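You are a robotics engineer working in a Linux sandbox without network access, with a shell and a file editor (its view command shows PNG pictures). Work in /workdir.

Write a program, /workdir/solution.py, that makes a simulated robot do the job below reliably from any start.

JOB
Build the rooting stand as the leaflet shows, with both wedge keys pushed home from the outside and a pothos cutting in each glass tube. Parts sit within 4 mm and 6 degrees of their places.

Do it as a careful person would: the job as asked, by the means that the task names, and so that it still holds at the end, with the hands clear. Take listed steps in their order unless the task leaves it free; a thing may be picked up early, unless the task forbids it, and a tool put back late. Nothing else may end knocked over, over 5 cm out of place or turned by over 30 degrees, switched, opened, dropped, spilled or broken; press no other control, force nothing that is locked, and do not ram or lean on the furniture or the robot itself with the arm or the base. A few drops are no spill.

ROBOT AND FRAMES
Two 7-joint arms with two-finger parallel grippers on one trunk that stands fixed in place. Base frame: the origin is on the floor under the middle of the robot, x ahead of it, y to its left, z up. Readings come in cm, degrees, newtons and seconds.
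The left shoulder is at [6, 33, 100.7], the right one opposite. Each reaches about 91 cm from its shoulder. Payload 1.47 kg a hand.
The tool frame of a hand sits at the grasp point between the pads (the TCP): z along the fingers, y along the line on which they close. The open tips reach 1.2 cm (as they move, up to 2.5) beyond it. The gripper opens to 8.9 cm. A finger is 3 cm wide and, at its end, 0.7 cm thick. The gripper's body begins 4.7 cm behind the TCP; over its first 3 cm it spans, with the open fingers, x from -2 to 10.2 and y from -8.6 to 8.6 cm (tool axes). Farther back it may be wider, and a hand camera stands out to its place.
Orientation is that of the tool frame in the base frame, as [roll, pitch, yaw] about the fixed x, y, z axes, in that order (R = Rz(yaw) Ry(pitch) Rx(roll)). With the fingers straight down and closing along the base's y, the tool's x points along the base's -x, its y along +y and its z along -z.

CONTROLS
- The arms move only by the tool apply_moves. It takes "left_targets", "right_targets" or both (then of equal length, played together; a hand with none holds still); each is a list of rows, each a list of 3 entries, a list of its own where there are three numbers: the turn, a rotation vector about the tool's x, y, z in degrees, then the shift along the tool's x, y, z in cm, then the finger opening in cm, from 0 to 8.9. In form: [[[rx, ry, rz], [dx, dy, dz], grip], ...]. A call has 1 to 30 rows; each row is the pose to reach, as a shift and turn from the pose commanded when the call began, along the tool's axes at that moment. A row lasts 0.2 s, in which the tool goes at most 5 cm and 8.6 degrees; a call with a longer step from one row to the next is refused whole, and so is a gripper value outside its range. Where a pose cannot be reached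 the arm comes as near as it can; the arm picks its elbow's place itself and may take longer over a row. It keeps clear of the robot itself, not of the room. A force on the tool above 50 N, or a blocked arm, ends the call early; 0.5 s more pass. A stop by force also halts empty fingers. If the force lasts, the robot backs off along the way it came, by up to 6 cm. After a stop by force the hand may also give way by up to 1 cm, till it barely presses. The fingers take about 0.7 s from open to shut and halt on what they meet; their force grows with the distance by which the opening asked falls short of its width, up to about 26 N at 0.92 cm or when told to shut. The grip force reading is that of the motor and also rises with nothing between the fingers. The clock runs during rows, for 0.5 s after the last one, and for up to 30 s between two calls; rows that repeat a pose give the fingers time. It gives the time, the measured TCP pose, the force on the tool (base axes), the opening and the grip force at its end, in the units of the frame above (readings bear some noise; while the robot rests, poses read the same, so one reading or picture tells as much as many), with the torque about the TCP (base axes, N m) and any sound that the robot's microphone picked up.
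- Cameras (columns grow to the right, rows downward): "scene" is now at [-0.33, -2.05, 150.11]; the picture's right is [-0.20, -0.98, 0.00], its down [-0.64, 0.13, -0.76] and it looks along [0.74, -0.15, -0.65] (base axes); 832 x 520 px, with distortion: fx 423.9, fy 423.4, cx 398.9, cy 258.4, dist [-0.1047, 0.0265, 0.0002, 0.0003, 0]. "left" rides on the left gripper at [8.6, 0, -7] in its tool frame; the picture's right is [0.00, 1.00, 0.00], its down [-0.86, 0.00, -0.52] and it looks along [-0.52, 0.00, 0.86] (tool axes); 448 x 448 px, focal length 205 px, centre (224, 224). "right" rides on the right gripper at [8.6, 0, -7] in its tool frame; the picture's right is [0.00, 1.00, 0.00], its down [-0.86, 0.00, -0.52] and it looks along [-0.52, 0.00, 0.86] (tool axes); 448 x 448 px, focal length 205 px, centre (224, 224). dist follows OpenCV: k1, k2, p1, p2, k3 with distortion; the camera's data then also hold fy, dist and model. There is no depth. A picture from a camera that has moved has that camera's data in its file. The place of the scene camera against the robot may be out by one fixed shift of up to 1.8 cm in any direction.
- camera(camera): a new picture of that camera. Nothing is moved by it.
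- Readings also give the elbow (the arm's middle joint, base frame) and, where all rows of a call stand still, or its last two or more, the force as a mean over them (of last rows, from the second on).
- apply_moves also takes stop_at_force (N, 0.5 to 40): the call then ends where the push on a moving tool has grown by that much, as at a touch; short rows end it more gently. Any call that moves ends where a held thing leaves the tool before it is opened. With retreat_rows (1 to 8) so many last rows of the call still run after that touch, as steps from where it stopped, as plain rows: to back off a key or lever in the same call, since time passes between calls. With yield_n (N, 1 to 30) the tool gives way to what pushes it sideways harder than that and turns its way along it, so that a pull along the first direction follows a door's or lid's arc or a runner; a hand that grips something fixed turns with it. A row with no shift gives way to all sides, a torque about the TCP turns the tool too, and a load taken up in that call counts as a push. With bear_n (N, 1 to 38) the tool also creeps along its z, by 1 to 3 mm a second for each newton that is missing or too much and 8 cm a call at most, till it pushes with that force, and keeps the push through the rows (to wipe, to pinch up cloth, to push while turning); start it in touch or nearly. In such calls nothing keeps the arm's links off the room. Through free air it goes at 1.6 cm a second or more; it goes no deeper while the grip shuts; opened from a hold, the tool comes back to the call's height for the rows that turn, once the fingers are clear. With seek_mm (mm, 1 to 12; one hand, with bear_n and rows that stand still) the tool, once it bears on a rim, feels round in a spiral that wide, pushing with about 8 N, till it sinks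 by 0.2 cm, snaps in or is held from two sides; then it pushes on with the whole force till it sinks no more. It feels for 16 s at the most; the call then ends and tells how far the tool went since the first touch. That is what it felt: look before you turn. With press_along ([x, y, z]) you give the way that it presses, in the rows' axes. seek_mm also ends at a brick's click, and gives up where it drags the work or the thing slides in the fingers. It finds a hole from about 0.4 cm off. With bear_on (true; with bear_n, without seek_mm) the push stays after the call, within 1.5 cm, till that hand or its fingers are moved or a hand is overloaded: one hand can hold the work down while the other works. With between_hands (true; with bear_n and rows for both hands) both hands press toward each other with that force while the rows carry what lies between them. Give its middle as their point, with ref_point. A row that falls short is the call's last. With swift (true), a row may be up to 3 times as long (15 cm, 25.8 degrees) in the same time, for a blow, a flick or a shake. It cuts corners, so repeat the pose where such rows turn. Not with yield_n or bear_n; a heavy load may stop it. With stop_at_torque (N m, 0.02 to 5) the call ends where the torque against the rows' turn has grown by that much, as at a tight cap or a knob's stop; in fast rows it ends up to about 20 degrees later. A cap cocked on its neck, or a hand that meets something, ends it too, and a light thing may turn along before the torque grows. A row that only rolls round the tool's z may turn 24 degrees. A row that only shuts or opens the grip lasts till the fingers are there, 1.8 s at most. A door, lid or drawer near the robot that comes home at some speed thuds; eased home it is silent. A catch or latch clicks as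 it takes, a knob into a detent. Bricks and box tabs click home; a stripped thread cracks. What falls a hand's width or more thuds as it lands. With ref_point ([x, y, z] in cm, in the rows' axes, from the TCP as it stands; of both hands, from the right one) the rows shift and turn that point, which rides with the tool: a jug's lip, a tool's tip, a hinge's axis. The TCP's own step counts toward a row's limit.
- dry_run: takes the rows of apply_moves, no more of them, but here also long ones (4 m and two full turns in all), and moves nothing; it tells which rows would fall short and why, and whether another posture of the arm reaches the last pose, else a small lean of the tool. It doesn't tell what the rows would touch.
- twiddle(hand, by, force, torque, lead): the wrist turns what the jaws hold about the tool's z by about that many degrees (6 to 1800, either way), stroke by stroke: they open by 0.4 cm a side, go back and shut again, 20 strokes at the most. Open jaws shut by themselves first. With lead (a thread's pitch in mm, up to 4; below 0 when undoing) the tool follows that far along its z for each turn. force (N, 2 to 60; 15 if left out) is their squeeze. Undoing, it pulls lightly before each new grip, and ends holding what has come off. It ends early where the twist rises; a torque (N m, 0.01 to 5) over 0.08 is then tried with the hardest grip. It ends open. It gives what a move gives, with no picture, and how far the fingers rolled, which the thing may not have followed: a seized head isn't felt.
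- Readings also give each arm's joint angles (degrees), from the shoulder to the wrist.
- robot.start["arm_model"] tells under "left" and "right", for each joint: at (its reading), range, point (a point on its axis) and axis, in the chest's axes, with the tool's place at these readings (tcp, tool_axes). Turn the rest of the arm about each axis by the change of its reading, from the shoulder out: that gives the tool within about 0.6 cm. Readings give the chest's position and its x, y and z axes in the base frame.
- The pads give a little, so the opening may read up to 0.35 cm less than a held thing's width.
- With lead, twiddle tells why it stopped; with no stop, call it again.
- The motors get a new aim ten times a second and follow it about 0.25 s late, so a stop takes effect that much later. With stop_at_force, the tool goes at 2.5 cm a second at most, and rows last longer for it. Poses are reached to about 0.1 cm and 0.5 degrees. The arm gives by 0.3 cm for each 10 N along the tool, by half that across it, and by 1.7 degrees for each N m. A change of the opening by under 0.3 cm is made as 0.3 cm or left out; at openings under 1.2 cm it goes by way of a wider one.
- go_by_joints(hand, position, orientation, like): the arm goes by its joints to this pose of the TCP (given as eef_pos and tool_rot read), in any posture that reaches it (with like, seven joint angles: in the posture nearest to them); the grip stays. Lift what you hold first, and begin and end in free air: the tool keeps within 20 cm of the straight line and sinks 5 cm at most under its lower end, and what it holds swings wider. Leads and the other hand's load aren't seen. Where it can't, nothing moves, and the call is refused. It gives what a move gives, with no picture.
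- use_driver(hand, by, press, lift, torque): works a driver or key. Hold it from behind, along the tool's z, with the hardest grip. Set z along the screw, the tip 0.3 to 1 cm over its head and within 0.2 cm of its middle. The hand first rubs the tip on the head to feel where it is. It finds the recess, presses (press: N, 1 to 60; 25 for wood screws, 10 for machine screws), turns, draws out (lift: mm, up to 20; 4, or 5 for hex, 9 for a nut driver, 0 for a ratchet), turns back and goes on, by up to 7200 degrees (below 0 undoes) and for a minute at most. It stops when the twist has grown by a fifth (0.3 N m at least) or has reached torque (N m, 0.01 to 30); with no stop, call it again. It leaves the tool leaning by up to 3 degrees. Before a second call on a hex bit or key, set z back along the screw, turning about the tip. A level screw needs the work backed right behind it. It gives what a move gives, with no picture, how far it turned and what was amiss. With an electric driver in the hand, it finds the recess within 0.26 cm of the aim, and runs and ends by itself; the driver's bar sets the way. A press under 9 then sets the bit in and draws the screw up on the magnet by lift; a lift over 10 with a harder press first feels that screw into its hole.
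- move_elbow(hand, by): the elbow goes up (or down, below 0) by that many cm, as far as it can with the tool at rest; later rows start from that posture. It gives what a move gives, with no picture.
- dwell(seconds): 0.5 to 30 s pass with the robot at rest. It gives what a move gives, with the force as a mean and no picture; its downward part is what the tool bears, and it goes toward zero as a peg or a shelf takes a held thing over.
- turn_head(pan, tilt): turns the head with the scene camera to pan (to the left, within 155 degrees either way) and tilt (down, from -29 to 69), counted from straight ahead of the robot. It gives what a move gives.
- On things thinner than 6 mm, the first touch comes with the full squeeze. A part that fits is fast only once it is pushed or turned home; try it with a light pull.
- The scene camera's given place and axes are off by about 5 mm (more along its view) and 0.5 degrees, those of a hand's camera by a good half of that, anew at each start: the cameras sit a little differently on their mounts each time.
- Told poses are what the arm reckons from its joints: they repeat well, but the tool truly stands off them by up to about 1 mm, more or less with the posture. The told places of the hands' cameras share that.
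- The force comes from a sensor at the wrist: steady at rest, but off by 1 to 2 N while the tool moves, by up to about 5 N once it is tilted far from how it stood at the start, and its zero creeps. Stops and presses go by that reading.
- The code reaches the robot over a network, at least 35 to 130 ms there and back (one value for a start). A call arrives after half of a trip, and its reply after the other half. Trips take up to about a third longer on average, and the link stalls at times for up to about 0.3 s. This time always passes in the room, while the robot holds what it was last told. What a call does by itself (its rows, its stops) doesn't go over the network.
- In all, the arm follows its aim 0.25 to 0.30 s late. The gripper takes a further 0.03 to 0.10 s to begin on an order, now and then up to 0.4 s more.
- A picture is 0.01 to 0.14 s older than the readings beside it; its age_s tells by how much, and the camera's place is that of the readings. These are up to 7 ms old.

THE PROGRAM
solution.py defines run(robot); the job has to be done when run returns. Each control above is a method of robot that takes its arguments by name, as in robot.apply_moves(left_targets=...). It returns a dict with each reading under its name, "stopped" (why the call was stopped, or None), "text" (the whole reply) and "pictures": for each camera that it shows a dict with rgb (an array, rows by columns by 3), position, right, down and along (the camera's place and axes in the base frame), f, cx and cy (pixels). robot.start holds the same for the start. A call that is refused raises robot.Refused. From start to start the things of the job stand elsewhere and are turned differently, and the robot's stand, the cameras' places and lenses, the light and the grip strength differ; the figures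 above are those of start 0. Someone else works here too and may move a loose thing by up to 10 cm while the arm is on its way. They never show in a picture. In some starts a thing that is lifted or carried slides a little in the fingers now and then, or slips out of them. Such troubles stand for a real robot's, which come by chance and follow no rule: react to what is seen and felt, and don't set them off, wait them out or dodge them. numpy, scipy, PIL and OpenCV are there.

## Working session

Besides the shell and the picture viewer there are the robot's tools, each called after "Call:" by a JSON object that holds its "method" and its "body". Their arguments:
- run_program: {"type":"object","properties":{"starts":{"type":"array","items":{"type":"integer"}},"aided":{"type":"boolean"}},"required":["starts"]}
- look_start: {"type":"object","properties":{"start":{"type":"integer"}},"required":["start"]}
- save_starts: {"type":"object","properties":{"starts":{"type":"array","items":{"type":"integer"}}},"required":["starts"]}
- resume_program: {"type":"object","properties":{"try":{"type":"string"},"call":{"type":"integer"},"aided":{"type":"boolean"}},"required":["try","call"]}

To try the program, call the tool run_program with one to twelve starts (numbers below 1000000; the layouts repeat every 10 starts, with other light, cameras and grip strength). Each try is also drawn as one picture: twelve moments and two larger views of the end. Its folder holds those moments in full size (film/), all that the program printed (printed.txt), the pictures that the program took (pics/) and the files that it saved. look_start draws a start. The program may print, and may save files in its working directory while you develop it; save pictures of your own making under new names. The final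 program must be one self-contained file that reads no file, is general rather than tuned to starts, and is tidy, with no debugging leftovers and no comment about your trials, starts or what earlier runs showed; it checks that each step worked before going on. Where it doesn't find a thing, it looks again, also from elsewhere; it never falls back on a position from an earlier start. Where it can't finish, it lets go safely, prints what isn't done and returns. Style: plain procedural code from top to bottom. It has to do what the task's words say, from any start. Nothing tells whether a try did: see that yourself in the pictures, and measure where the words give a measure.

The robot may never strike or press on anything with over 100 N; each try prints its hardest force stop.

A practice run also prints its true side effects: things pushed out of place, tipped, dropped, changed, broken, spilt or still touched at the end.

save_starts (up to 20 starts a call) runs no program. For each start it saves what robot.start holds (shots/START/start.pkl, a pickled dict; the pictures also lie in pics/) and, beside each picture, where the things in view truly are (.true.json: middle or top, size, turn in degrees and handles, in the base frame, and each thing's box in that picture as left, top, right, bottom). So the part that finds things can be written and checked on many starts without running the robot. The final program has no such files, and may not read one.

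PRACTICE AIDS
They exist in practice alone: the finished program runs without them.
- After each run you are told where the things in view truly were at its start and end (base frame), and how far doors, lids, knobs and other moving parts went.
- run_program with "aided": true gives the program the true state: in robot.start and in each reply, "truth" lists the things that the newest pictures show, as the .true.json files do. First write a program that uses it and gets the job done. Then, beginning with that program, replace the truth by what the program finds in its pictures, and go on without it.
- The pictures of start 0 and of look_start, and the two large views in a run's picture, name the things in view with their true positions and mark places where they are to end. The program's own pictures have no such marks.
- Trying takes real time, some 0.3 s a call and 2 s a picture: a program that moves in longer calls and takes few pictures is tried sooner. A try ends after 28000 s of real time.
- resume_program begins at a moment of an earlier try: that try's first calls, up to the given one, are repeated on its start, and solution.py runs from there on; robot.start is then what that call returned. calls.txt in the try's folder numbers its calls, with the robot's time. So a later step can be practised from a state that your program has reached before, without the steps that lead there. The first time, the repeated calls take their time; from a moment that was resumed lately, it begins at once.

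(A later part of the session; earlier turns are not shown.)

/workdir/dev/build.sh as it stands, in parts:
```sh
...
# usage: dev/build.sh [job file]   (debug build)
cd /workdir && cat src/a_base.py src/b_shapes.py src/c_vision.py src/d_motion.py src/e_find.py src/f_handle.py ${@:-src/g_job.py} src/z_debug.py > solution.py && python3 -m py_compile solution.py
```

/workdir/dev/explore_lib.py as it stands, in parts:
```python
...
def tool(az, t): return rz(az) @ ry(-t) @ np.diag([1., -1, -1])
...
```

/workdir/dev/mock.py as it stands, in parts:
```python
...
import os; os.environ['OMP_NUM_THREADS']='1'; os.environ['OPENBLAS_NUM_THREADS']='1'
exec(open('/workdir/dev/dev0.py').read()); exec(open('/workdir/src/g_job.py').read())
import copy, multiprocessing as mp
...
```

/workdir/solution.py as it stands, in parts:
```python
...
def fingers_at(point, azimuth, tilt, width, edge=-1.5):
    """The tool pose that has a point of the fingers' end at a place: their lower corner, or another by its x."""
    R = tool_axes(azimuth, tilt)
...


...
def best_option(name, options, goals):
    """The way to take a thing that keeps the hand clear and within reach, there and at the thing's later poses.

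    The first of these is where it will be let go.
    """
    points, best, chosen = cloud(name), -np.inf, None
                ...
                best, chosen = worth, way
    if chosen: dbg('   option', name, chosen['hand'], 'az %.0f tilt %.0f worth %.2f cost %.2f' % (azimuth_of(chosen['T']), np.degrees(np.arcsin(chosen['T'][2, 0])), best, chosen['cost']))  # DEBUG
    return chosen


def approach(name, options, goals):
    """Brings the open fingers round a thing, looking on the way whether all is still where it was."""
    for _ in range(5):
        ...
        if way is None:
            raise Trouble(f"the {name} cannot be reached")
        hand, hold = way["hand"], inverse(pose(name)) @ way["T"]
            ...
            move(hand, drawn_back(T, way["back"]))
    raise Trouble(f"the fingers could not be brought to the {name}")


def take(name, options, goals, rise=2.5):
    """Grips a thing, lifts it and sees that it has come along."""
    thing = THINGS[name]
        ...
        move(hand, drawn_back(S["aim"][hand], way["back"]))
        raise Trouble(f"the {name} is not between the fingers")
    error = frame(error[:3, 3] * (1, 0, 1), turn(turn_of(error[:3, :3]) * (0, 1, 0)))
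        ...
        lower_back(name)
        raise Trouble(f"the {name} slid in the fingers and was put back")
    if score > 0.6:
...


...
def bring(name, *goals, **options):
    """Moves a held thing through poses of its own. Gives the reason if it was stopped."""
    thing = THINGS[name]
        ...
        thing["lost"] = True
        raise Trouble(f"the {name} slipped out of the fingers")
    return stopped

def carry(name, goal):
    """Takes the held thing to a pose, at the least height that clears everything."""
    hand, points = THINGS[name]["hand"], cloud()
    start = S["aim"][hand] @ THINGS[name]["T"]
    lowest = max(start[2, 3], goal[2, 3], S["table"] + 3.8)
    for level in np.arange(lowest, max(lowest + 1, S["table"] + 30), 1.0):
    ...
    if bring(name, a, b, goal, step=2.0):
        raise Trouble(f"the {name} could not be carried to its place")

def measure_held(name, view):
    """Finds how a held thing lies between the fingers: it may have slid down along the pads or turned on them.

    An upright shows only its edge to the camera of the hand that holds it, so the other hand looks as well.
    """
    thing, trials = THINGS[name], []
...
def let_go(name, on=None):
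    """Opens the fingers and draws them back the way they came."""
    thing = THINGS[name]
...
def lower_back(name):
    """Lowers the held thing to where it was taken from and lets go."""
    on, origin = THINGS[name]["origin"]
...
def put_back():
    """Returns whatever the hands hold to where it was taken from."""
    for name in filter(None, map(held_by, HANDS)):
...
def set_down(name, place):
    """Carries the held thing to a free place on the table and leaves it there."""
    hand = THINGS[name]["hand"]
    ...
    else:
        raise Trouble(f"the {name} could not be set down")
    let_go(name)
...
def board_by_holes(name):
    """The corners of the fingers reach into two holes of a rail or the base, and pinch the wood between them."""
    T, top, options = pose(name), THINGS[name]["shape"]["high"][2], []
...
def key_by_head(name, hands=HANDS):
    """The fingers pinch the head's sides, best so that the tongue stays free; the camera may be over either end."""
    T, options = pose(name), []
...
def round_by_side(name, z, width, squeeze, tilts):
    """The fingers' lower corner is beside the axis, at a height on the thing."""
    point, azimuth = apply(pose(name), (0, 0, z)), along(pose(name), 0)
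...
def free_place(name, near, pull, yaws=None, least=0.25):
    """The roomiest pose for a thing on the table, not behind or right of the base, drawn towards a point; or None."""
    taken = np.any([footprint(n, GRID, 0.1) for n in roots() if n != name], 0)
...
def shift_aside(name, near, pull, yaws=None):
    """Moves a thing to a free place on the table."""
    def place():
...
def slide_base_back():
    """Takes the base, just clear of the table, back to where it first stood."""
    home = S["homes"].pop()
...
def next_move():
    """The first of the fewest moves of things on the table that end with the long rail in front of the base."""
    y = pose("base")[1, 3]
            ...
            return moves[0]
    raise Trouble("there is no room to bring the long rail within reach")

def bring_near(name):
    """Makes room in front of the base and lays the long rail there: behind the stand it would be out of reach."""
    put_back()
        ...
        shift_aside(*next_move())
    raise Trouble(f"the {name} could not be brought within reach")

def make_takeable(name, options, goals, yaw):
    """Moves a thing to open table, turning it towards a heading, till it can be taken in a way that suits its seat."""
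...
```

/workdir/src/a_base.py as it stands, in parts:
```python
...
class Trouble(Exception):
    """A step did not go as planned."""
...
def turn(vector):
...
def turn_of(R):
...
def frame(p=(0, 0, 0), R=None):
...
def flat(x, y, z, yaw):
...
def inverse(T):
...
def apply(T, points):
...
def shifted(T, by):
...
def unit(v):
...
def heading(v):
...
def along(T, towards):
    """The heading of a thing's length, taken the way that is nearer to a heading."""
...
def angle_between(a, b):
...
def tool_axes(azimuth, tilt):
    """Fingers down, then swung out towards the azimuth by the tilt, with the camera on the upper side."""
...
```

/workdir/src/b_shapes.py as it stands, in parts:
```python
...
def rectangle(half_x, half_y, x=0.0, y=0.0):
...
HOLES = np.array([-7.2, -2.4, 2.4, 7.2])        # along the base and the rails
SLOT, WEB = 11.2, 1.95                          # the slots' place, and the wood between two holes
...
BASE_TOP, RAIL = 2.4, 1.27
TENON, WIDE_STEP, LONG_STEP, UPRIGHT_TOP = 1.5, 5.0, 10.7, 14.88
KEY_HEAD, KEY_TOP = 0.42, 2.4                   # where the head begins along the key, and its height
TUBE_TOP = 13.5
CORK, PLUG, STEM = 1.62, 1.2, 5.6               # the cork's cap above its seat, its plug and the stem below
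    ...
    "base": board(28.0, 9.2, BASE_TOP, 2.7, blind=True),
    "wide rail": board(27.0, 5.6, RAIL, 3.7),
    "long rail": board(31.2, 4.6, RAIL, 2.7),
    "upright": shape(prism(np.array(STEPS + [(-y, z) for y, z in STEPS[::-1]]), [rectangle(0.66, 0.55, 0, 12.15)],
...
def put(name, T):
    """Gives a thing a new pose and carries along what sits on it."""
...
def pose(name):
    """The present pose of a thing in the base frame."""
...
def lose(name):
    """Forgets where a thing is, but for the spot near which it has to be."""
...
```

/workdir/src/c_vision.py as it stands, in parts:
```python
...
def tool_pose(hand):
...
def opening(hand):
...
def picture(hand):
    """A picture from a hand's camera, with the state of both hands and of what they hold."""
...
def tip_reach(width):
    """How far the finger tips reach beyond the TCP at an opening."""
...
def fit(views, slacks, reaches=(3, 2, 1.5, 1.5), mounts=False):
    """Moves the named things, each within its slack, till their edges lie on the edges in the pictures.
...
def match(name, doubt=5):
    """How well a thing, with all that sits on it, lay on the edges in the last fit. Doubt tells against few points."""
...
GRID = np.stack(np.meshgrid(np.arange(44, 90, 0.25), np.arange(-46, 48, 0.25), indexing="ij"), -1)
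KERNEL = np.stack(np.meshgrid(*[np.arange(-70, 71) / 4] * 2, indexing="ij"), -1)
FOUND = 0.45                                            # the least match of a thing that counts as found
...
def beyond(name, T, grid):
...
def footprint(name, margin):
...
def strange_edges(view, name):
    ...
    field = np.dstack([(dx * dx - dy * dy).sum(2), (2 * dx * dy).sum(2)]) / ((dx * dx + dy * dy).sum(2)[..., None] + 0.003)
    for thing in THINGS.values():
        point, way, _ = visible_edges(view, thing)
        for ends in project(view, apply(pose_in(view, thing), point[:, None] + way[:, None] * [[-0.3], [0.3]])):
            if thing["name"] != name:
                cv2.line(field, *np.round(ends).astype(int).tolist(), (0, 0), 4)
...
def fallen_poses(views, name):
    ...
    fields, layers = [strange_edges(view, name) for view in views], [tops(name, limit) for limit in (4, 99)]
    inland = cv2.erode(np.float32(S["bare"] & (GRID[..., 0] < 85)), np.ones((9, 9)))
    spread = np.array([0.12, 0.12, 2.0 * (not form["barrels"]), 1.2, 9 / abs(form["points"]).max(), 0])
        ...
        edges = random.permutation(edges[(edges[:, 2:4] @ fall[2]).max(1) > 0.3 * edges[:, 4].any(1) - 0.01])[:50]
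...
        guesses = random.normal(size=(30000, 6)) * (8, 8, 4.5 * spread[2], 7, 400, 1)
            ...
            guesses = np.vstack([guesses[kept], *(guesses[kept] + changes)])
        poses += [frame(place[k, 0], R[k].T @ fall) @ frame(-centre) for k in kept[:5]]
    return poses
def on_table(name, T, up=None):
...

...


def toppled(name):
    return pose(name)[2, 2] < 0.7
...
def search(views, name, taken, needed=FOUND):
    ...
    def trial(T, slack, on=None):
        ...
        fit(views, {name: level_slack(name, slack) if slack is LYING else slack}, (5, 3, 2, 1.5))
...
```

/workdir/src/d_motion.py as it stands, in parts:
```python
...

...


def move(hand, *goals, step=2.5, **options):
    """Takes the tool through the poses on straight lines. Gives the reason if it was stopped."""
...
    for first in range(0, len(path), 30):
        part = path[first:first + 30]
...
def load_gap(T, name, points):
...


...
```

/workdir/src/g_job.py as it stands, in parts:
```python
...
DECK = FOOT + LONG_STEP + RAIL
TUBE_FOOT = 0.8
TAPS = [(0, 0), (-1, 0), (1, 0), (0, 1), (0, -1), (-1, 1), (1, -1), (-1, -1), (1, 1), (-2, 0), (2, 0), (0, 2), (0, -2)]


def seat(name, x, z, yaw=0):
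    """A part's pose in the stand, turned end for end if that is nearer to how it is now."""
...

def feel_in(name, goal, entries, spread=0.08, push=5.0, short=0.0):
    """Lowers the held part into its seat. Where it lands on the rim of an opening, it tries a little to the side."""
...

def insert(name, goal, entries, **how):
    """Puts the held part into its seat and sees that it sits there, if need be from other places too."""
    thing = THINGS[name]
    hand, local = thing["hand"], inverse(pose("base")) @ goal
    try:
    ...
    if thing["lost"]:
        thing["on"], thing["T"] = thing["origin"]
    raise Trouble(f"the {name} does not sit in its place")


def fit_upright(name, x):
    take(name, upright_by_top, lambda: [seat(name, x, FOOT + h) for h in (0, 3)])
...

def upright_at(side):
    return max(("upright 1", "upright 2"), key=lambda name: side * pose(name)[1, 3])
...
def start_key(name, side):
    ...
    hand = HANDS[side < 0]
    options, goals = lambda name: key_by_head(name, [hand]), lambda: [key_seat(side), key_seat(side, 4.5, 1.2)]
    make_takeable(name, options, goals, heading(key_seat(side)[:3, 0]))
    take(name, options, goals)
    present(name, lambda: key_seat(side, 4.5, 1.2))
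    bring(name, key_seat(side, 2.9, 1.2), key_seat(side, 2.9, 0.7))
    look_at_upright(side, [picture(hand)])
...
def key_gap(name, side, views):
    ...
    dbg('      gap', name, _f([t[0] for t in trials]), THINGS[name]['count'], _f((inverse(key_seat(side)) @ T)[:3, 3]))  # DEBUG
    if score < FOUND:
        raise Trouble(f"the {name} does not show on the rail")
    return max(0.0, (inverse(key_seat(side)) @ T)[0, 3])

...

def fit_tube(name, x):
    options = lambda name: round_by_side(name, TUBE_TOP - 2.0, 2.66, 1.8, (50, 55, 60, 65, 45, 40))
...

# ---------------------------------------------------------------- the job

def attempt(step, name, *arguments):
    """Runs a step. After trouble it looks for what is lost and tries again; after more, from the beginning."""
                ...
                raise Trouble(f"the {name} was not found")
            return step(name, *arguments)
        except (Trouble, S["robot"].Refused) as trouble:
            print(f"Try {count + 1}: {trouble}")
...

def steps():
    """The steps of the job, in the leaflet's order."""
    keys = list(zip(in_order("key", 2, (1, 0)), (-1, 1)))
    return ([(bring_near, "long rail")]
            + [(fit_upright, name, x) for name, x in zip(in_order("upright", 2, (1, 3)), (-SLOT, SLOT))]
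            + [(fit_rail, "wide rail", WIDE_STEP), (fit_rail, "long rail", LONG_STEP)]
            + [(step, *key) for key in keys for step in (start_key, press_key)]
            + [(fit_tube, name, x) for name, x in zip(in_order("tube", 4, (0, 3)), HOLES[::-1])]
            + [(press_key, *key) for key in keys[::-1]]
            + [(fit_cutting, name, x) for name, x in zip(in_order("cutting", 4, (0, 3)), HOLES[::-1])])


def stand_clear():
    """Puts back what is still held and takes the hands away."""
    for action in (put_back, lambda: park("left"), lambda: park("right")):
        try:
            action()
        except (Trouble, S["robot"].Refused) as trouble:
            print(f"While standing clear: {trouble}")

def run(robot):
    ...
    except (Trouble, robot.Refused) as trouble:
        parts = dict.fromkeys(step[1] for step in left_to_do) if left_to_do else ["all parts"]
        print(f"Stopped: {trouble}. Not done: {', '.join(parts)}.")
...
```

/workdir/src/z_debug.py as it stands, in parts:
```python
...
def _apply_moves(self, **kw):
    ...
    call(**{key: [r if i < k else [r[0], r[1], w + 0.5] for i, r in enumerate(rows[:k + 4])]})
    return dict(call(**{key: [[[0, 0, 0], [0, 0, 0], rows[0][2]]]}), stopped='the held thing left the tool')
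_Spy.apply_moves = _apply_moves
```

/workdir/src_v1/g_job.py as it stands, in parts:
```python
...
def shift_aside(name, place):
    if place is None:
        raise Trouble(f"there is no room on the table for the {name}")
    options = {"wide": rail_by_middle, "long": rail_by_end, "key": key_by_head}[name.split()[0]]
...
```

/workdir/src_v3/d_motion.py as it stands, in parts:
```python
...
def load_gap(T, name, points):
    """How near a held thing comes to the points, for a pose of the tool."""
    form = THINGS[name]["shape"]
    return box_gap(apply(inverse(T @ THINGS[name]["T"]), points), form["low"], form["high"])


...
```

View /workdir/view/m.png

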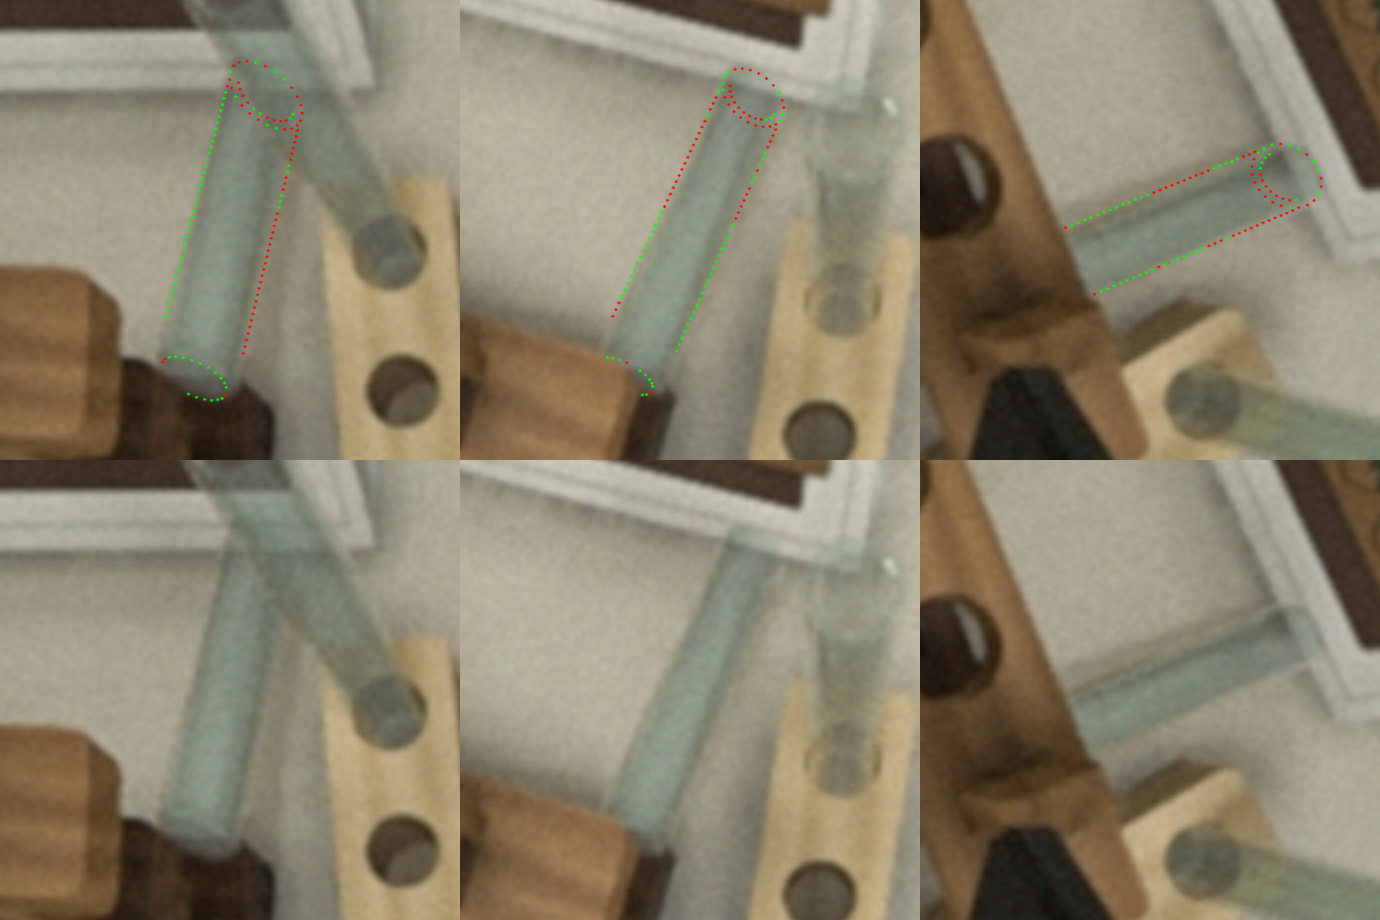

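```bash
cd /workdir && python3 - <<'E'
p='src/c_vision.py'; s=open(p).read()
s=s.replace('(GRID[..., 0] < 88)','(GRID[..., 0] < 85)')
s=s.replace('''        return match(name, 35) - 0.05 * (slack is ASKEW), thing["T"], on
''','''        double = any(np.linalg.norm(middle(name) - middle(other)) < 1.2 for other in taken)
        return match(name, 35) - 0.05 * (slack is ASKEW) - 0.5 * double, thing["T"], on
''')
s=s.replace('''        middle, hull = edges[:, 0].mean(0), random.permutation(form["edges"][:, 0])[:60]
        point, way, hull = (np.float32(p @ fall.T) for p in (edges[:, 0] - middle, edges[:, 1], hull - middle))''','''        centre, hull = edges[:, 0].mean(0), random.permutation(form["edges"][:, 0])[:60]
        point, way, hull = (np.float32(p @ fall.T) for p in (edges[:, 0] - centre, edges[:, 1], hull - centre))''')
s=s.replace('@ frame(-middle) for k','@ frame(-centre) for k')
s=s.replace('''def toppled(name):''','''def middle(name):
    return apply(pose(name), THINGS[name]["shape"]["points"].mean(0))


def toppled(name):''')
s=s.replace('''    for other in [n for n, thing in THINGS.items() if n != name and not thing["hand"]]:
        top = apply(pose(other), THINGS[other]["shape"]["points"])[:, 2].max() - S["table"]
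        heights = np.maximum(heights, np.float32(top * (top < limit) * footprint(other, -0.3)))''','''    for thing in THINGS.values():
        top = apply(thing["T"], thing["shape"]["points"])[:, 2].max() - S["table"]
        if thing["name"] != name and 0 < top < limit:
            heights = np.maximum(heights, np.float32(top * footprint(thing["name"], -0.3)))''')
s=s.replace("middle(other)) < 1.2 for other in taken","middle(n)) < 1.2 for n in taken")
open(p,'w').write(s)

p='src/d_motion.py'; s=open(p).read()
s=s.replace('''def move(hand, *goals, step=2.5, **options):
    """Takes the tool through the poses on straight lines. Gives the reason if it was stopped."""
    path = [T for a, b in zip((S["aim"][hand],) + goals, goals) for T in between(a, b, step)]
''','''def through(poses, step):
    return [T for a, b in zip(poses, poses[1:]) for T in between(a, b, step)]


def move(hand, *goals, step=2.5, **options):
    """Takes the tool through the poses on straight lines. Gives the reason if it was stopped."""
    path = through((S["aim"][hand], *goals), step)
''')
s=s.replace('''    """How near a held thing comes to the points, for a pose of the tool."""
    form = THINGS[name]["shape"]
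    return box_gap(apply(inverse(T @ THINGS[name]["T"]), points), form["low"], form["high"])
''','''    """How near a held thing comes to the points, or to low things on the table, for a pose of the tool."""
    form, T = THINGS[name]["shape"], T @ THINGS[name]["T"]
    height = apply(T, form["points"])[:, 2].min() - S["table"]
    return min(box_gap(apply(inverse(T), points), form["low"], form["high"]), height - 2)
''')
open(p,'w').write(s)
E
cat > src/f_handle.py <<'E'

# ---------------------------------------------------------------- ways to take the parts

# Heights on a part at which it can be taken when it lies, and its widths there.
SPOTS = {"upright": [(12.9, 2.56), (7.8, 3.56)], "tube": [(12.9, 2.66), (8.0, 2.66), (3.5, 2.66)], "cutting": [(0.8, 3.2)]}
SQUEEZE = {"tube": 1.8, "cutting": 2.5}     # what the fingers are told to shut to, where that is not fully


def fingers_at(point, azimuth, tilt, width, edge=-1.5):
    """The tool pose that has a point of the fingers' end at a place: their lower corner, or another by its x."""
    R = tool_axes(azimuth, tilt)
    return frame(np.asarray(point, float) - R @ (edge, 0, tip_reach(width)), R)


def drawn_back(T, by):
    return T @ frame((0, 0, -by))


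def option(hand, T, width, gape, cost, back=7.0, rise=2.5):
    """A way to take a thing: its width between the fingers, their opening before, and how far it is lifted."""
    return dict(hand=hand, T=T, width=width, gape=gape, cost=cost, back=back, rise=rise)


def board_by_holes(name):
    """The corners of the fingers reach into two holes of a rail or the base, and pinch the wood between them."""
    T, top, options = pose(name), THINGS[name]["shape"]["high"][2], []
    T = T @ flat(0, 0, 0, 90 * np.sign(T[0, 1] + 1e-9))
    for hand, tilt, aside in product(HANDS, (45, 38, 31, 25, 20, 53, 60), (0, -4.8, 4.8)):
        depth = min(1.05, 1.15 * np.sin(np.radians(2 * tilt)))
        grasp = T @ fingers_at((-depth / np.tan(np.radians(2 * tilt)), aside, top - depth), 0, tilt, WEB)
        cost = 0.015 * abs(tilt - 45) + 0.2 * abs(aside) + 0.3 * (hand == "right")
        options.append(option(hand, grasp, WEB, 3.4, cost))
    return options


def upright_by_top(name):
    T = pose(name)
    return [option("left", T @ fingers_at((0, 0, UPRIGHT_TOP - 4.5), 90 * np.sign(T[0, 1]), tilt, 1.2, 0.0),
                   1.2, 3.0, 0.01 * tilt, back=8.5) for tilt in range(10, 70, 5)]


def key_by_head(name):
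    """The fingers pinch the head's sides, best so that the tongue stays free; the camera may be over either end."""
    options = []
    for hand, side, lean, off in product(HANDS, (1, -1), (0, 7, 14, 21, 30, -12, -24, -36), (1.05, 0.2, -0.6)):
        height = 0.3 + 1.5 * abs(np.sin(np.radians(lean)))
        point = (1.2 + off - (1.3 - height) * np.tan(np.radians(lean)), 0, height)
        grasp = pose(name) @ fingers_at(point, 90 + 90 * side, side * lean, 1.2, 0.0)
        options.append(option(hand, grasp, 1.2, 2.6, 0.01 * abs(lean) + 0.15 * (side < 0) + 0.3 * (1.05 - off)))
    return options


def round_by_side(name, z, width, tilts, rise):
    """The fingers' lower corner is beside the axis, at a height on the thing."""
    azimuth = 90 - 90 * np.sign(pose(name)[0, 0] + 1e-9)
    return [option("right", pose(name) @ fingers_at((0, 0, z), azimuth, tilt, width), width, width + 0.8,
                   0.01 * abs(tilt - tilts[0]), rise=rise) for tilt in tilts]


def across_lying(name):
    """The fingers come down across a long part that lies. Stood up again, it has the hand at its side."""
    options, rolls = [], (0, 10, -10, 20, -20)[:1 if "upright" in name else 5]
    for (z, width), tilt, roll, flip in product(SPOTS[name[:-2]], (60, 70, 80, 90, 105, 120), rolls, (0, 180)):
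        grasp = pose(name) @ fingers_at((0, 0, z), 180 + roll, tilt, width, 0.0) @ flat(0, 0, 1.0, flip)
        corners = apply(grasp, np.c_[rectangle(1.5, width / 2 + 1.1), np.full(4, tip_reach(width))])
        back = max(0, (corners[:, 2].min() - S["table"] - 0.2) / grasp[2, 2])
        if back < 1.5 - 0.03 * abs(roll):
            cost = 0.01 * abs(tilt - 60) + 0.02 * abs(roll)
            options += [option(hand, drawn_back(grasp, back), width, width + 0.8, cost) for hand in HANDS]
    return options


def next_up(name):
    """The side of a thing that is to be up when it is next laid down. A toppled key is turned back step by step."""
    up = on_table(name, pose(name))[2, :3]
    return up if "key" not in name else UP if up[2] > -0.5 else np.array([-1.0, 0, 0])


def key_to_tip(name):
    """The fingers take a toppled key's head aslant, so that they clear the table before and after it is turned."""
    up, new, options = on_table(name, pose(name))[2, :3], next_up(name), []
    axis, angle, points = unit(np.cross(up, new)), angle_between(up, new), THINGS[name]["shape"]["points"]
    width = 2 - KEY_HEAD if abs(axis[0]) > 0.7 else 1.2
    for hand, share, flip in product(HANDS, (0.36, 0.64), (0, 180)):
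        fingers = -turn(axis * angle * share) @ up
        heights = [(points @ side).min() + 0.2 + 1.5 * np.sin(np.radians(angle * part))
                   for side, part in ((up, share), (new, 1 - share))]
        tip = np.linalg.solve([up, new, axis], heights + [axis[0] * (1 + KEY_HEAD / 2)])
        grasp = frame(tip, np.c_[np.cross(axis, fingers), axis, fingers]) @ flat(0, 0, -tip_reach(width), flip)
        options.append(option(hand, pose(name) @ grasp, width, width + 1.0, 0.3 * share))
    return options


def ways_to_take(name):
    kind = name.rstrip(" 1234")
    if kind == "key":
        return key_to_tip(name) if toppled(name) else key_by_head(name)
    if kind not in SPOTS:
        return board_by_holes(name)
    if toppled(name):
        return across_lying(name)
    if kind == "tube":
        return round_by_side(name, TUBE_TOP - 2.0, 2.66, (50, 55, 60, 65, 45, 40), 3.4)
    return upright_by_top(name) if kind == "upright" else round_by_side(name, 0.15, 3.2, (55, 60, 65, 50, 45), STEM + 1)


def best_option(name, goals, hands=HANDS):
    """The way to take a thing that keeps the hand clear and within reach, there and at the thing's later poses.

    The first of these is where it will be let go.
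    """
    points, best, chosen = cloud(name), -np.inf, None
    hands = [hand for hand in hands if not held_by(hand) and abs(middle(name)[1] - SHOULDER[hand][1]) < 50]
    for way in sorted((way for way in ways_to_take(name) if way["hand"] in hands), key=lambda way: way["cost"]):
        if 1.2 - way["cost"] <= best:
            break
        hand, poses = way["hand"], [way["T"]] + [goal @ inverse(pose(name)) @ way["T"] for goal in goals]
        lifted = shifted(way["T"], (max(T[2, 3] for T in goals + [pose(name)]) - pose(name)[2, 3] + 2) * UP)
        over = max(stretch(hand, T) for T in poses + [lifted, drawn_back(way["T"], way["back"])]) - ARM
        if over < 0.6 and all(abs(azimuth_of(T)) < 135 and T[2, 0] > -0.6 for T in poses):
            for T in poses[:2]:
                back = drawn_back(T, way["back"])
                poses += [drawn_back(T, 3), back] + [raised(hand, back, back[2, 3] + z) for z in (3, 6, 9)]
            gap = min(hand_gap(T, way["gape"], points) for T in poses)
            worth = min(gap, 1.2) - way["cost"] - max(0, over + 1) / 2
            if gap > 0.05 and worth > best:
                best, chosen = worth, way
    if chosen: dbg('   option', name, chosen['hand'], 'az %.0f tilt %.0f worth %.2f cost %.2f' % (azimuth_of(chosen['T']), np.degrees(np.arcsin(chosen['T'][2, 0])), best, chosen['cost']))  # DEBUG
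    return chosen


# ---------------------------------------------------------------- taking and carrying

def approach(name, goals, hands=HANDS):
    """Brings the open fingers round a thing, looking on the way whether all is still where it was."""
    for _ in range(5):
        way = best_option(name, goals(), hands)
        if way is None:
            raise Trouble(f"the {name} cannot be reached")
        hand, hold = way["hand"], inverse(pose(name)) @ way["T"]
        park(other(hand))
        go(hand, drawn_back(way["T"], way["back"]), way["gape"])
        views = [picture(hand)]
        if leans_anew(name, views):
            continue
        if not still_there(name, views):
            find_again(root(name))
        elif all_in_place(views):
            T = pose(name) @ hold
            if not move(hand, drawn_back(T, 4), T, stop_at_force=5) and still_there(name, [picture(hand)]):
                if np.linalg.norm((pose(name) @ hold - tool_pose(hand))[:3, 3]) < 0.4:
                    return way, hold
            move(hand, drawn_back(T, way["back"]))
    raise Trouble(f"the fingers could not be brought to the {name}")


def take(name, goals, hands=HANDS):
    """Grips a thing, lifts it and sees that it has come along."""
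    thing = THINGS[name]
    if thing["hand"]:
        return
    way, hold = approach(name, goals, hands)
    hand, origin = way["hand"], pose(name)
    error = inverse(origin @ hold) @ tool_pose(hand)
    if abs(grip(hand, SQUEEZE.get(name[:-2], 0)) - way["width"] + 0.05) > 0.3:
        grip(hand, way["gape"])
        move(hand, drawn_back(S["aim"][hand], way["back"]))
        lose(name)
        raise Trouble(f"the {name} is not between the fingers")
    error = frame(error[:3, 3] * (1, 0, 1), turn(turn_of(error[:3, :3]) * (0, 1, 0)))
    lift = way["rise"] * (origin[:3, 2] if thing["on"] else UP)
    thing.update(origin=(thing["on"], origin, lift), hand=hand, on=None, T=inverse(hold @ error), way=way,
                 pivot=apply(hold, (-0.5, 0, tip_reach(way["width"]) - 1)))
    bring(name, shifted(pose(name), lift), step=1.0)
    score = measure_held(name, picture(hand))
    if pose(name)[2, 3] < origin[2, 3] + way["rise"] - 0.45:
        lower_back(name)
        raise Trouble(f"the {name} slid in the fingers and was put back")
    if score > 0.6:
        # The fingers centre what they hold, so what seems to be left over is an error in the camera's place.
        across = 0.7 * apply(thing["T"], thing["pivot"])[1] * np.array([0, -1, 0])
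        S["camera"][hand], thing["T"] = shifted(S["camera"][hand], across), shifted(thing["T"], across)
        dbg('   across', hand, _f(across))  # DEBUG


def tool_for(name, goal):
    return goal @ inverse(THINGS[name]["T"])


def bring(name, *goals, **options):
    """Moves a held thing through poses of its own. Gives the reason if it was stopped."""
    thing = THINGS[name]
    stopped = move(thing["hand"], *[tool_for(name, goal) for goal in goals], **options)
    if opening(thing["hand"]) < thing["way"]["width"] - 0.45 or "left the tool" in (stopped or ""):
        let_go(name)
        lose(name)
        raise Trouble(f"the {name} slipped out of the fingers")
    return stopped


def carry(name, goal, ahead=0.0):
    """Takes the held thing to a pose, at the least height that clears everything.

    With ahead, it stays low till it is so far in front of its goal, and only rises there.
    """
    hand, points = THINGS[name]["hand"], cloud()
    start, front = S["aim"][hand] @ THINGS[name]["T"], shifted(goal, (-ahead, 0, 0))
    lowest = max(start[2, 3], S["table"] + 3.8, 0 if ahead else goal[2, 3])
    for level in np.arange(lowest, max(lowest + 1, S["table"] + 30), 1.0):
        high = max(level, goal[2, 3])
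        stops = [(start, level)] + [(front, level), (front, high)] * bool(ahead) + [(goal, high)]
        stops = [shifted(T, (z - T[2, 3]) * UP) for T, z in stops]
        if all(hand_gap(T, opening(hand), points) > 0.9 and load_gap(T, name, points) > (1.0 if ahead else 1.3)
               for T in through([tool_for(name, stop) for stop in stops], 1.5)[1:-1]):
            break
    if bring(name, *stops, goal, step=2.0):
        raise Trouble(f"the {name} could not be carried to its place")


def measure_held(name, view):
    """Finds how a held thing lies between the fingers: it may have slid down along the pads or turned on them.

    An upright shows only its edge to the camera of the hand that holds it, so the other hand looks as well.
    """
    thing, trials = THINGS[name], []
    views = [view] + [picture(other(thing["hand"])) for _ in range(name.startswith("upright"))]
    before, across = thing["T"], abs(thing["T"][1, :3]) > 0.7
    down = -tool_pose(thing["hand"])[2, :3]
    for slide, swing in [(0, 0.15)] + [(slide, 2.0) for slide in np.arange(0, 3.1, 0.5)]:
        thing["T"] = shifted(before, slide * down)
        fit(views, {name: np.r_[np.where(across, 0.06, 0.2), np.where(across, swing, 0.15)]}, (4, 3, 2, 1.5))
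        trials.append((match(name) - (0.05 + 3 / (thing["count"] + 5)) * (swing > 1) - 0.02 * (slide > 0), thing["T"]))
    score, thing["T"] = max(trials, key=lambda trial: trial[0])
    d = inverse(before) @ thing["T"]; dbg('   held', name, _f([t[0] for t in trials]), thing['count'], _f(apply(d, thing['pivot']) - thing['pivot']), _f(turn_of(d[:3, :3])))  # DEBUG
    return score


def let_go(name, on=None):
    """Opens the fingers and draws them back the way they came."""
    thing = THINGS[name]
    hand, way = thing["hand"], thing["way"]
    thing.update(T=pose(name), hand=None, on=on, pivot=(0, 0, 0))
    grip(hand, way["gape"])
    move(hand, drawn_back(S["aim"][hand], way["back"]), step=1.5)


def lower_back(name):
    """Lowers the held thing to where it was taken from and lets go."""
    on, origin, _ = THINGS[name]["origin"]
    bring(name, shifted(origin, -0.1 * UP), step=0.15, stop_at_force=2.5)
    let_go(name, on)
    put(name, origin)


def put_back():
    """Returns whatever the hands hold to where it was taken from."""
    for name in filter(None, map(held_by, HANDS)):
        thing = THINGS[name]
        carry(name, shifted(*thing["origin"][1:]))
        measure_held(name, picture(thing["hand"]))
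        lower_back(name)


def set_down(name, place):
    """Carries the held thing to a free place on the table and leaves it there."""
    hand = THINGS[name]["hand"]
    for _ in range(3):
        goal = place()
        carry(name, shifted(goal, 3.8 * UP))
        view = picture(hand)
        measure_held(name, view)
        if all_in_place([view]):
            bring(name, shifted(goal, 0.6 * UP), step=0.4, stop_at_force=4)
            bring(name, shifted(goal, -0.1 * UP), step=0.15, stop_at_force=2.5)
            if pose(name)[2, 3] < goal[2, 3] + 0.5:
                break
    else:
        raise Trouble(f"the {name} could not be set down")
    let_go(name)
    put(name, on_table(name, pose(name)))
    if not still_there(name, [picture(hand)]):
        find_again(name)


# ---------------------------------------------------------------- making room

def free_place(name, near, pull, turns=None, least=0.25):
    """The roomiest pose for a thing on the table, not behind or right of the base, drawn towards a point; or None."""
    taken = np.any([footprint(n, 0.1) for n in roots() if n != name], 0)
    to_things, to_edge = (cv2.distanceTransform(np.uint8(m), cv2.DIST_L2, 5) / 4 for m in (~taken, S["bare"]))
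    (x, y), best, place = pose("base")[:2, 3], -np.inf, None
    for R in turns or [turn((yaw + 90 * np.sign(pose(name)[1, 0] + 1e-9)) * UP) for yaw in range(-12, 13, 3)]:
        outside = beyond(name, frame(R=R), KERNEL)
        body, fingers = np.uint8(outside < 0), np.uint8(outside < (0.4 if "rail" in name else 1.3))
        room = np.minimum(cv2.erode(to_things, fingers), cv2.erode(to_edge, body, borderValue=0))
        merit = np.minimum(room, 2.0) - pull * np.linalg.norm(GRID - near, axis=-1)
        merit[(room < least) | (GRID[..., 0] > min(x, 68)) | (GRID[..., 1] < y - 10)] = -np.inf
        cell = np.unravel_index(merit.argmax(), merit.shape)
        if merit[cell] > best:
            best, place = merit[cell], on_table(name, frame((*GRID[cell], 0), R))
    return place


def shift_aside(name, near, pull, turns=None):
    """Moves a thing to a free place on the table."""
    def place():
        T = free_place(name, near, pull, turns)
        if T is None:
            raise Trouble(f"there is no room on the table for the {name}")
        return T

    take(name, lambda: [place()])
    set_down(name, place)


def lay_out(name, wanted):
    """Moves a thing to open table, turned as near to a wanted heading as the hand can manage."""
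    R, near = on_table(name, pose(name), next_up(name))[:3, :3], pose("base")[:2, 3] - (14, 0)
    length = R[:, 0] if abs(R[2, 0]) < 0.7 else R[:, 2]
    for off in sorted(range(-150, 181, 30), key=abs):
        turns = [turn((wanted + off - heading(length)) * UP) @ R]
        place = free_place(name, near, 0.3, turns)
        if place is not None and best_option(name, [place]):
            return shift_aside(name, near, 0.3, turns)
    raise Trouble(f"the {name} cannot be reached")


def fetch(name, goals, hands=HANDS):
    """Takes a part in a way that suits its seat. If it lies badly for that, it is first laid out on open table."""
    for _ in range(4):
        suits = not ("key" in name and toppled(name))
        if name not in roots() or suits and best_option(name, goals(), hands):
            break
        lay_out(name, heading(goals()[0][:3, 0]) if name in SEEN_BY else -90)
    take(name, goals, hands)


def slide_base_back():
    """Takes the base, just clear of the table, back to where it first stood."""
    home = S["homes"].pop()
    way, hold = approach("base", lambda: [home])
    hand = way["hand"]
    if abs(grip(hand, 0) - WEB) < 0.3:
        move(hand, shifted(S["aim"][hand], 0.5 * UP), shifted(home @ hold, 0.5 * UP), step=0.4, stop_at_force=18)
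        put("base", on_table("base", tool_pose(hand) @ inverse(hold)))
        move(hand, pose("base") @ hold, step=0.15)
    grip(hand, way["gape"])
    move(hand, drawn_back(S["aim"][hand], way["back"]), step=1.5)
    if not still_there("base", [picture(hand)]):
        find_again("base")


def next_move():
    """The first of the fewest moves of things on the table that end with the long rail in front of the base."""
    y = pose("base")[1, 3]
    back, front, last = ("wide rail", (100, y), 2.0), ("wide rail", (0, y), 2.0), ("long rail", (54, y + 2), 0.03)
    keys = [(f"key {k}", (54, 42), 0.3) for k in (1, 2)]
    before = {name: pose(name) for name in roots()}
    for plan in ([last], [back, last], [front, last], keys + [last], keys + [back, last], keys + [front, last]):
        moves = []
        for name, near, pull in plan:
            place = free_place(name, near, pull, least=0.35)
            if place is not None and np.linalg.norm(place[:3, 3] - pose(name)[:3, 3]) > 2:
                moves.append((name, near, pull))
                put(name, place)
        for name, T in before.items():
            put(name, T)
        if last in moves:
            return moves[0]
    raise Trouble("there is no room to bring the long rail within reach")


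def bring_near(name):
    """Makes room in front of the base and lays the long rail there: behind the stand it would be out of reach."""
    put_back()
    for _ in range(8):
        fallen = [n for n in roots() if not THINGS[n]["lost"] and (perched(n) or toppled(n))]
        if fallen and (fallen[0] != name or free_place(name, (0, 0), 0)):
            lay_out(fallen[0], along(pose(fallen[0]), 90))
        elif not fallen and pose(name)[0, 3] < pose("base")[0, 3]:
            return
        else:
            shift_aside(*next_move())
    raise Trouble(f"the {name} could not be brought within reach")
E
grep -n "middle" src/*.py | grep -v '"""' | head -20
```

```text
src/c_vision.py:157:    left, middle, right = strength[:, :-2], strength[:, 1:-1], strength[:, 2:]
src/c_vision.py:159:    merit = np.where((middle >= left) & (middle > right), np.sqrt(middle) * np.exp(-(s / reach) ** 2), 0)
src/c_vision.py:161:    left, middle, right = left[rows, best], middle[rows, best], right[rows, best]
src/c_vision.py:162:    offset = s[best] + 0.25 * np.clip((left - right) / (left - 2 * middle + right - 1e-6), -1, 1)
src/c_vision.py:163:    contrast = 100 * middle / (profile[rows, best + 3].mean(1) + 40)
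src/c_vision.py:386:def middle(name):
src/c_vision.py:417:        double = any(np.linalg.norm(middle(name) - middle(n)) < 1.2 for n in taken)
src/f_handle.py:113:    hands = [hand for hand in hands if not held_by(hand) and abs(middle(name)[1] - SHOULDER[hand][1]) < 50]
```

```bash
cd /workdir && python3 - <<'E'
p='src/f_handle.py'; s=open(p).read()
a=s.index('        fallen = [n for n in roots()'); b=s.index('    raise Trouble(f"the {name} could not be brought within reach")')
s=s[:a]+'''        upper = [n for n in roots() if n != name and not THINGS[n]["lost"] and perched(n)]
        if upper:
            shift_aside(upper[0], pose(upper[0])[:2, 3], 0.3)
        elif perched(name) or pose(name)[0, 3] > pose("base")[0, 3]:
            shift_aside(*next_move())
        else:
            return
'''+s[b:]
open(p,'w').write(s)
p='src/c_vision.py'; s=open(p).read()
s=s.replace('def middle(name):','def middle_of(name):').replace('middle(name) - middle(n)','middle_of(name) - middle_of(n)')
open(p,'w').write(s)
p='src/f_handle.py'; s=open(p).read()
s=s.replace('middle(name)[1]','middle_of(name)[1]')
open(p,'w').write(s)

p='src/g_job.py'; s=open(p).read()
a=s.index('def seat('); b=s.index('def feel_in')
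s=s[:a]+'''def seat(name, up=0.0):
    """A part's pose in the stand, raised by so much, and turned end for end if that is nearer to how it is now."""
    T = pose("base") @ shifted(THINGS[name]["seat"], up * UP)
    return T if (T[:3, 0] + UP) @ pose(name)[:3, 0] > 0 else T @ flat(0, 0, 0, 180)


def in_seat(name):
    return THINGS[name]["on"] == "base" and np.linalg.norm(pose(name)[:3, 3] - seat(name)[:3, 3]) < 0.4


def present(name, place, ahead=0.0):
    """Carries the held part to a place by the stand, and looks at both from there."""
    for _ in range(3):
        carry(name, place(), ahead * (pose(name)[2, 3] < place()[2, 3] - 3))
        view = picture(THINGS[name]["hand"])
        if still_there("base", [view]):
            measure_held(name, view)
            return
        find_again("base")
    raise Trouble("the stand does not show where it should")


'''+s[b:]
s=s.replace('''def insert(name, goal, entries, **how):
    """Puts the held part into its seat and sees that it sits there, if need be from other places too."""
    thing = THINGS[name]
''','''def insert(name, entries, **how):
    """Puts the held part into its seat and sees that it sits there, if need be from other places too."""
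    thing, goal = THINGS[name], seat(name)
''')
s=s.replace('''        thing["on"], thing["T"] = thing["origin"]
''','''        lose(name)
''')
a=s.index('def fit_upright'); b=s.index('def upright_at')
s=s[:a]+'''def fit_upright(name):
    fetch(name, lambda: [seat(name), seat(name, 3)])
    present(name, lambda: seat(name, TENON + 1.3))
    insert(name, [TENON])


def fit_rail(name):
    step = THINGS[name]["seat"][2, 3] - FOOT
    over = UPRIGHT_TOP + 1.0 - step
    fetch(name, lambda: [seat(name), seat(name, over)])
    present(name, lambda: shifted(seat(name, over), (-7, 0, 0)))
    bring(name, seat(name, over))
    insert(name, [z - step for z in (UPRIGHT_TOP, LONG_STEP) if z > step + 1])


'''+s[b:]
s=s.replace('''    options, goals = lambda name: key_by_head(name, [hand]), lambda: [key_seat(side), key_seat(side, 4.5, 1.2)]
    make_takeable(name, options, goals, heading(key_seat(side)[:3, 0]))
    take(name, options, goals)
    present(name, lambda: key_seat(side, 4.5, 1.2))
''','''    THINGS[name]["slots"] = [("base", inverse(pose("base")) @ key_seat(side, out)) for out in np.arange(0, 2.2, 0.35)]
    fetch(name, lambda: [key_seat(side), key_seat(side, 4.5, 1.2)], [hand])
    present(name, lambda: key_seat(side, 4.5, 1.2), AHEAD)
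''')
s=s.replace('''    if score < FOUND:
        raise Trouble(f"the {name} does not show on the rail")''','''    if score < FOUND:
        lose(name)
        raise Trouble(f"the {name} does not show on the rail")''')
a=s.index('def fit_tube'); b=s.index('# ---------------------------------------------------------------- the job')
s=s[:a]+'''def fit_key(name):
    if THINGS[name]["on"] != "base":
        start_key(name, THINGS[name]["side"])
    press_key(name, THINGS[name]["side"])


def fit_tube(name):
    """The tube is let go a little above its seat where the fingers would otherwise meet the rail or a key."""
    fetch(name, lambda: [seat(name, 1.6), seat(name, DECK + 0.7)])
    present(name, lambda: seat(name, DECK + 1.2 - TUBE_FOOT), AHEAD)
    corner = apply(tool_for(name, seat(name)), (-1.5, 0, tip_reach(2.66)))[2] - pose("base")[2, 3] - DECK
    short = max(0.0, (0.8 if abs(THINGS[name]["seat"][0, 3]) > 5 else 0.25) - corner)
    insert(name, [z - TUBE_FOOT - 0.5 for z in (DECK, FOOT + WIDE_STEP + RAIL)], short=short)


def fit_cutting(name):
    fetch(name, lambda: [seat(name), seat(name, STEM + 1.5)])
    present(name, lambda: seat(name, STEM + 1.2), AHEAD)
    insert(name, [STEM, PLUG], spread=0.15, push=2.5)


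'''+s[b:]
s=s.replace('''def attempt(step, name, *arguments):''','''def attempt(step, name):''')
s=s.replace('''            return step(name, *arguments)
''','''            if step is fit_key or not in_seat(name):
                step(name)
            return
''')
a=s.index('def steps():'); b=s.index('def stand_clear')
s=s[:a]+'''def steps():
    """Gives every part its seat. The result is the steps of the job, in the leaflet's order.

    The keys are looked at once more after the tubes, whose fitting may have nudged them.
    """
    uprights, keys, rails = in_order("upright", 2, (1, 3)), in_order("key", 2, (1, 0)), ["wide rail", "long rail"]
    tubes, cuttings = in_order("tube", 4, (0, 3)), in_order("cutting", 4, (0, 3))
    seats = ([flat(x, 0, FOOT, 0) for x in (-SLOT, SLOT)] + [flat(0, 0, FOOT + z, 0) for z in (WIDE_STEP, LONG_STEP)]
             + [flat(x, 0, z, 90) for z in (TUBE_FOOT, TUBE_FOOT + TUBE_TOP) for x in HOLES[::-1]])
    for name, local in zip(uprights + rails + tubes + cuttings, seats):
        THINGS[name].update(seat=local, slots=THINGS[name]["slots"] + [("base", local)])
    for name, side in zip(keys, (-1, 1)):
        THINGS[name]["side"] = side
    order = [(bring_near, rails[1:]), (fit_upright, uprights), (fit_rail, rails), (fit_key, keys),
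             (fit_tube, tubes), (fit_key, keys[::-1]), (fit_cutting, cuttings)]
    return [(step, name) for step, names in order for name in names]


'''+s[b:]
s=s.replace('''TUBE_FOOT = 0.8
''','''TUBE_FOOT = 0.8
AHEAD = 11.0                # small parts are carried low, and raised so far in front of the stand
''')
s=s.replace("dict.fromkeys(step[1] for step in left_to_do)","dict.fromkeys(name for _, name in left_to_do)")
open(p,'w').write(s)
E
cat dev/mock.py; cat dev/s.sh; cat dev/surv.py
```

```text
# usage: mock.py N [thing]   kinematic dry run of the job on all layouts, with one random displacement
import os; os.environ['OMP_NUM_THREADS']='1'; os.environ['OPENBLAS_NUM_THREADS']='1'
exec(open('/workdir/dev/dev0.py').read()); exec(open('/workdir/src/g_job.py').read())
import copy, multiprocessing as mp
cv2.setNumThreads(1)
def _f(a,n=2): return np.round(a,n)
RUNS=['013_start40','014_start51','014_start42','013_start43','014_start54','013_start45','014_start46','014_start47','014_start48','014_start49']
class R:
    class Refused(Exception): pass
NOTES=[]; VERB=False
def dbg(*a):
    if VERB and 'option' in a[0]: print(*a, pose(a[1])[:2,3].round(1))
def tool_pose(hand): return S['aim'][hand]
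def opening(hand): return S['w'][hand]
def force(hand): return np.zeros(3)
def check(hand,T,what):
    s=stretch(hand,T)
    if s>64.8: NOTES.append(('reach',S['step'],round(s,1)))
    g=hand_gap(T,opening(hand),cloud(S['step'][1],*S.get('skip',())))
    if g<0.02 and S['step'][0]!='press_key': NOTES.append(('touch',S['step'],what,hand))
def move(hand,*goals,step=2.5,**o):
    if o.get('stop_at_force',9)>4.5 and step>0.5:
        for a,b in zip((S['aim'][hand],)+goals,goals):
            for T in between(a,b,2.5): check(hand,T,'move')
    elif stretch(hand,goals[-1])>64.8: NOTES.append(('reach',S['step'],round(stretch(hand,goals[-1]),1)))
    S['aim'][hand]=goals[-1]
def travel(hand,goal): S['aim'][hand]=goal; check(hand,goal,'travel')
def grip(hand,w):
    S['w'][hand]=w if w>2.55 else S['way']['width'] if S['step'][0]!='press_key' else 2.78
    return S['w'][hand]
_best=best_option
def best_option(name,o,g):
    S['way']=_best(name,o,g); S['skip']=(name,); return S['way']
def picture(hand): return None
def still_there(n,v): return True
def all_in_place(v): return True
def leans_anew(n,v): return False
def measure_held(n,v): return 0
def look_at_upright(s,v): pass
def key_gap(n,side,v):
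    put(n,key_seat(side)); S['gap']=S.get('gap',0)+1; return 1.1*(S['gap'] in (1,3))
def feel_in(name,goal,entries,short=0,**k): bring(name,shifted(goal,short*UP),step=1)
def sits(name,local,v): THINGS[name].update(on='base',T=pose('base')@local); return True
STATE={}
for r in RUNS:
    L=load(r); STATE[r]={k:x for k,x in [l for l in L if 'bare' in l['state']][0].items() if k!='truth'}
def displace(name,rng):
    T=pose(name); others=np.any([footprint(n,GRID,0.8) for n in roots() if n!=name],0)|~S['bare']
    for _ in range(200):
        a=rng.uniform(0,360); d=rng.uniform(3,10)
        put(name,shifted(T,d*turn(a*UP)[:,0]))
        if not (footprint(name,GRID,0.2)&others).any() and pose(name)[0,3]<87: return (pose(name)[:2,3]-T[:2,3]).round(1)
    put(name,T)
def one(job):
    r,seed,which=job
    l=STATE[r]; THINGS.clear()
    for n,t in l['things'].items(): add(n,t['T'],t['on'])
    S.update(copy.deepcopy(l['state'])); S.update(robot=R,w={h:8.9 for h in HANDS},gap=0,step=('start',''))
    S['aim']={h:frame(np.array(PARKED[h][0])+74*UP,tool_axes(*PARKED[h][1:])) for h in HANDS}
    S['homes']=[pose('base')]*2
    NOTES.clear(); rng=np.random.default_rng(seed*10+RUNS.index(r)); todo=steps(); ev=None
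    when=rng.choice([0,0,1,1,2,3] if which=='base' else [0,0,1,1,2,3,4,5,9,15]) if seed else -1
    for k,(step,name,*a) in enumerate(todo):
        if k==when:
            n=which or str(rng.choice([n for n in roots()])); 
            if n in roots(): ev=(n,k,displace(n,rng),pose(n)[:2,3].round(1))
        S['step']=(step.__name__,name)
        try:
            if base_is_off(): S['step']=('slide','base'); slide_base_back(); S['step']=(step.__name__,name)
            step(name,*a)
        except Trouble as t: NOTES.append(('TROUBLE',S['step'],str(t))); break
    return r[-2:],seed,ev,sorted({n[:2]:n for n in NOTES}.values())
if __name__=='__main__':
    N=int(sys.argv[1]); which=sys.argv[2] if len(sys.argv)>2 and sys.argv[2]!='any' else None
    if len(sys.argv)>3:
        VERB=True; print(one(([r for r in RUNS if r.endswith(sys.argv[3])][0],N,which))); sys.exit()
    jobs=[(r,s,which) for s in (range(1,N+1) if N else [0]) for r in RUNS]; bad=0
    with mp.Pool() as p:
        for r,seed,ev,notes in p.imap(one,jobs):
            if notes: bad+=1; print(r,seed,ev,notes[:3])
    print(bad,'of',len(jobs))
#!/bin/sh
# usage: s.sh run [from-call to-call]  : short log
awk -v a=${2:-0} -v b=${3:-99999} '/^#/{n=substr($1,2)+0} n>=a&&n<=b' /workdir/runs/$1/dbg.txt | grep -E "${4:-tap|end |held|there|option|TROUBLE|touch|gap|sits|LOOKED|MISSING|lean|across|pic|short|left the}" | sed -E 's/^#([0-9]+) +([0-9.]+) pic (.)[a-z]+ ([0-9]+)/#\1 \3\4/' | awk '/^#[0-9]+ [lr][0-9]+$/{printf "%s ",$0;next}{print}' | sed -E 's/ +/ /g' | cut -c1-${5:-190}
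# the survey's searches on logged pictures
exec(open('/workdir/dev/dev0.py').read())
import glob
from multiprocessing import Pool
cv2.setNumThreads(1)
def work(run):
    try: L=load(run)
    except Exception: return ''
    if len(L)<8 or [l['cam'] for l in L[:6]]!=['right']*3+['left']*3 or L[0]['things']: return ''
    V=[restore(l) for l in L[:6]]; S['camera']=L[0]['state']['camera'] if 'state' in L[0] and 'camera' in L[0]['state'] else S['camera']; views={'right':V[:3],'left':V[3:]}; truth=[t for v in V for t in v['truth']]
    out=run[-2:]+' '
    for name,hand in SEEN_BY.items():
        taken=roots(); enter(name); ok=search(views[hand],name,taken)
        try: e=error(name,truth)
        except ValueError: e=np.zeros(4); out+=' ?'
        bad=not ok or np.linalg.norm(e[:2])>.9 or abs(e[3])>6
        out+=' %s%.2f/%.2f%s'%(name[0],S['trials'][0],([t for t in S['trials'] if t<S['trials'][0]-.12]+[0])[0],'(%d)'%S['n']*('key' in name)+' BAD'*int(bad))
        fit(V,{n:RESTING for n in roots()},mounts=True)
    return out+'  min %.2f'%min(match(n) for n in roots())
_search=search
def search(views,name,taken):
    r=_search(views,name,taken); fit(views,{name:LYING*0}); S['n']=THINGS[name]['count']; return r
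runs=[f.split('/')[-1] for p in sys.argv[1:] for f in sorted(glob.glob(f'/workdir/runs/{p}*'))]
print('\n'.join(filter(None,Pool(2).map(work,runs,1))))
```

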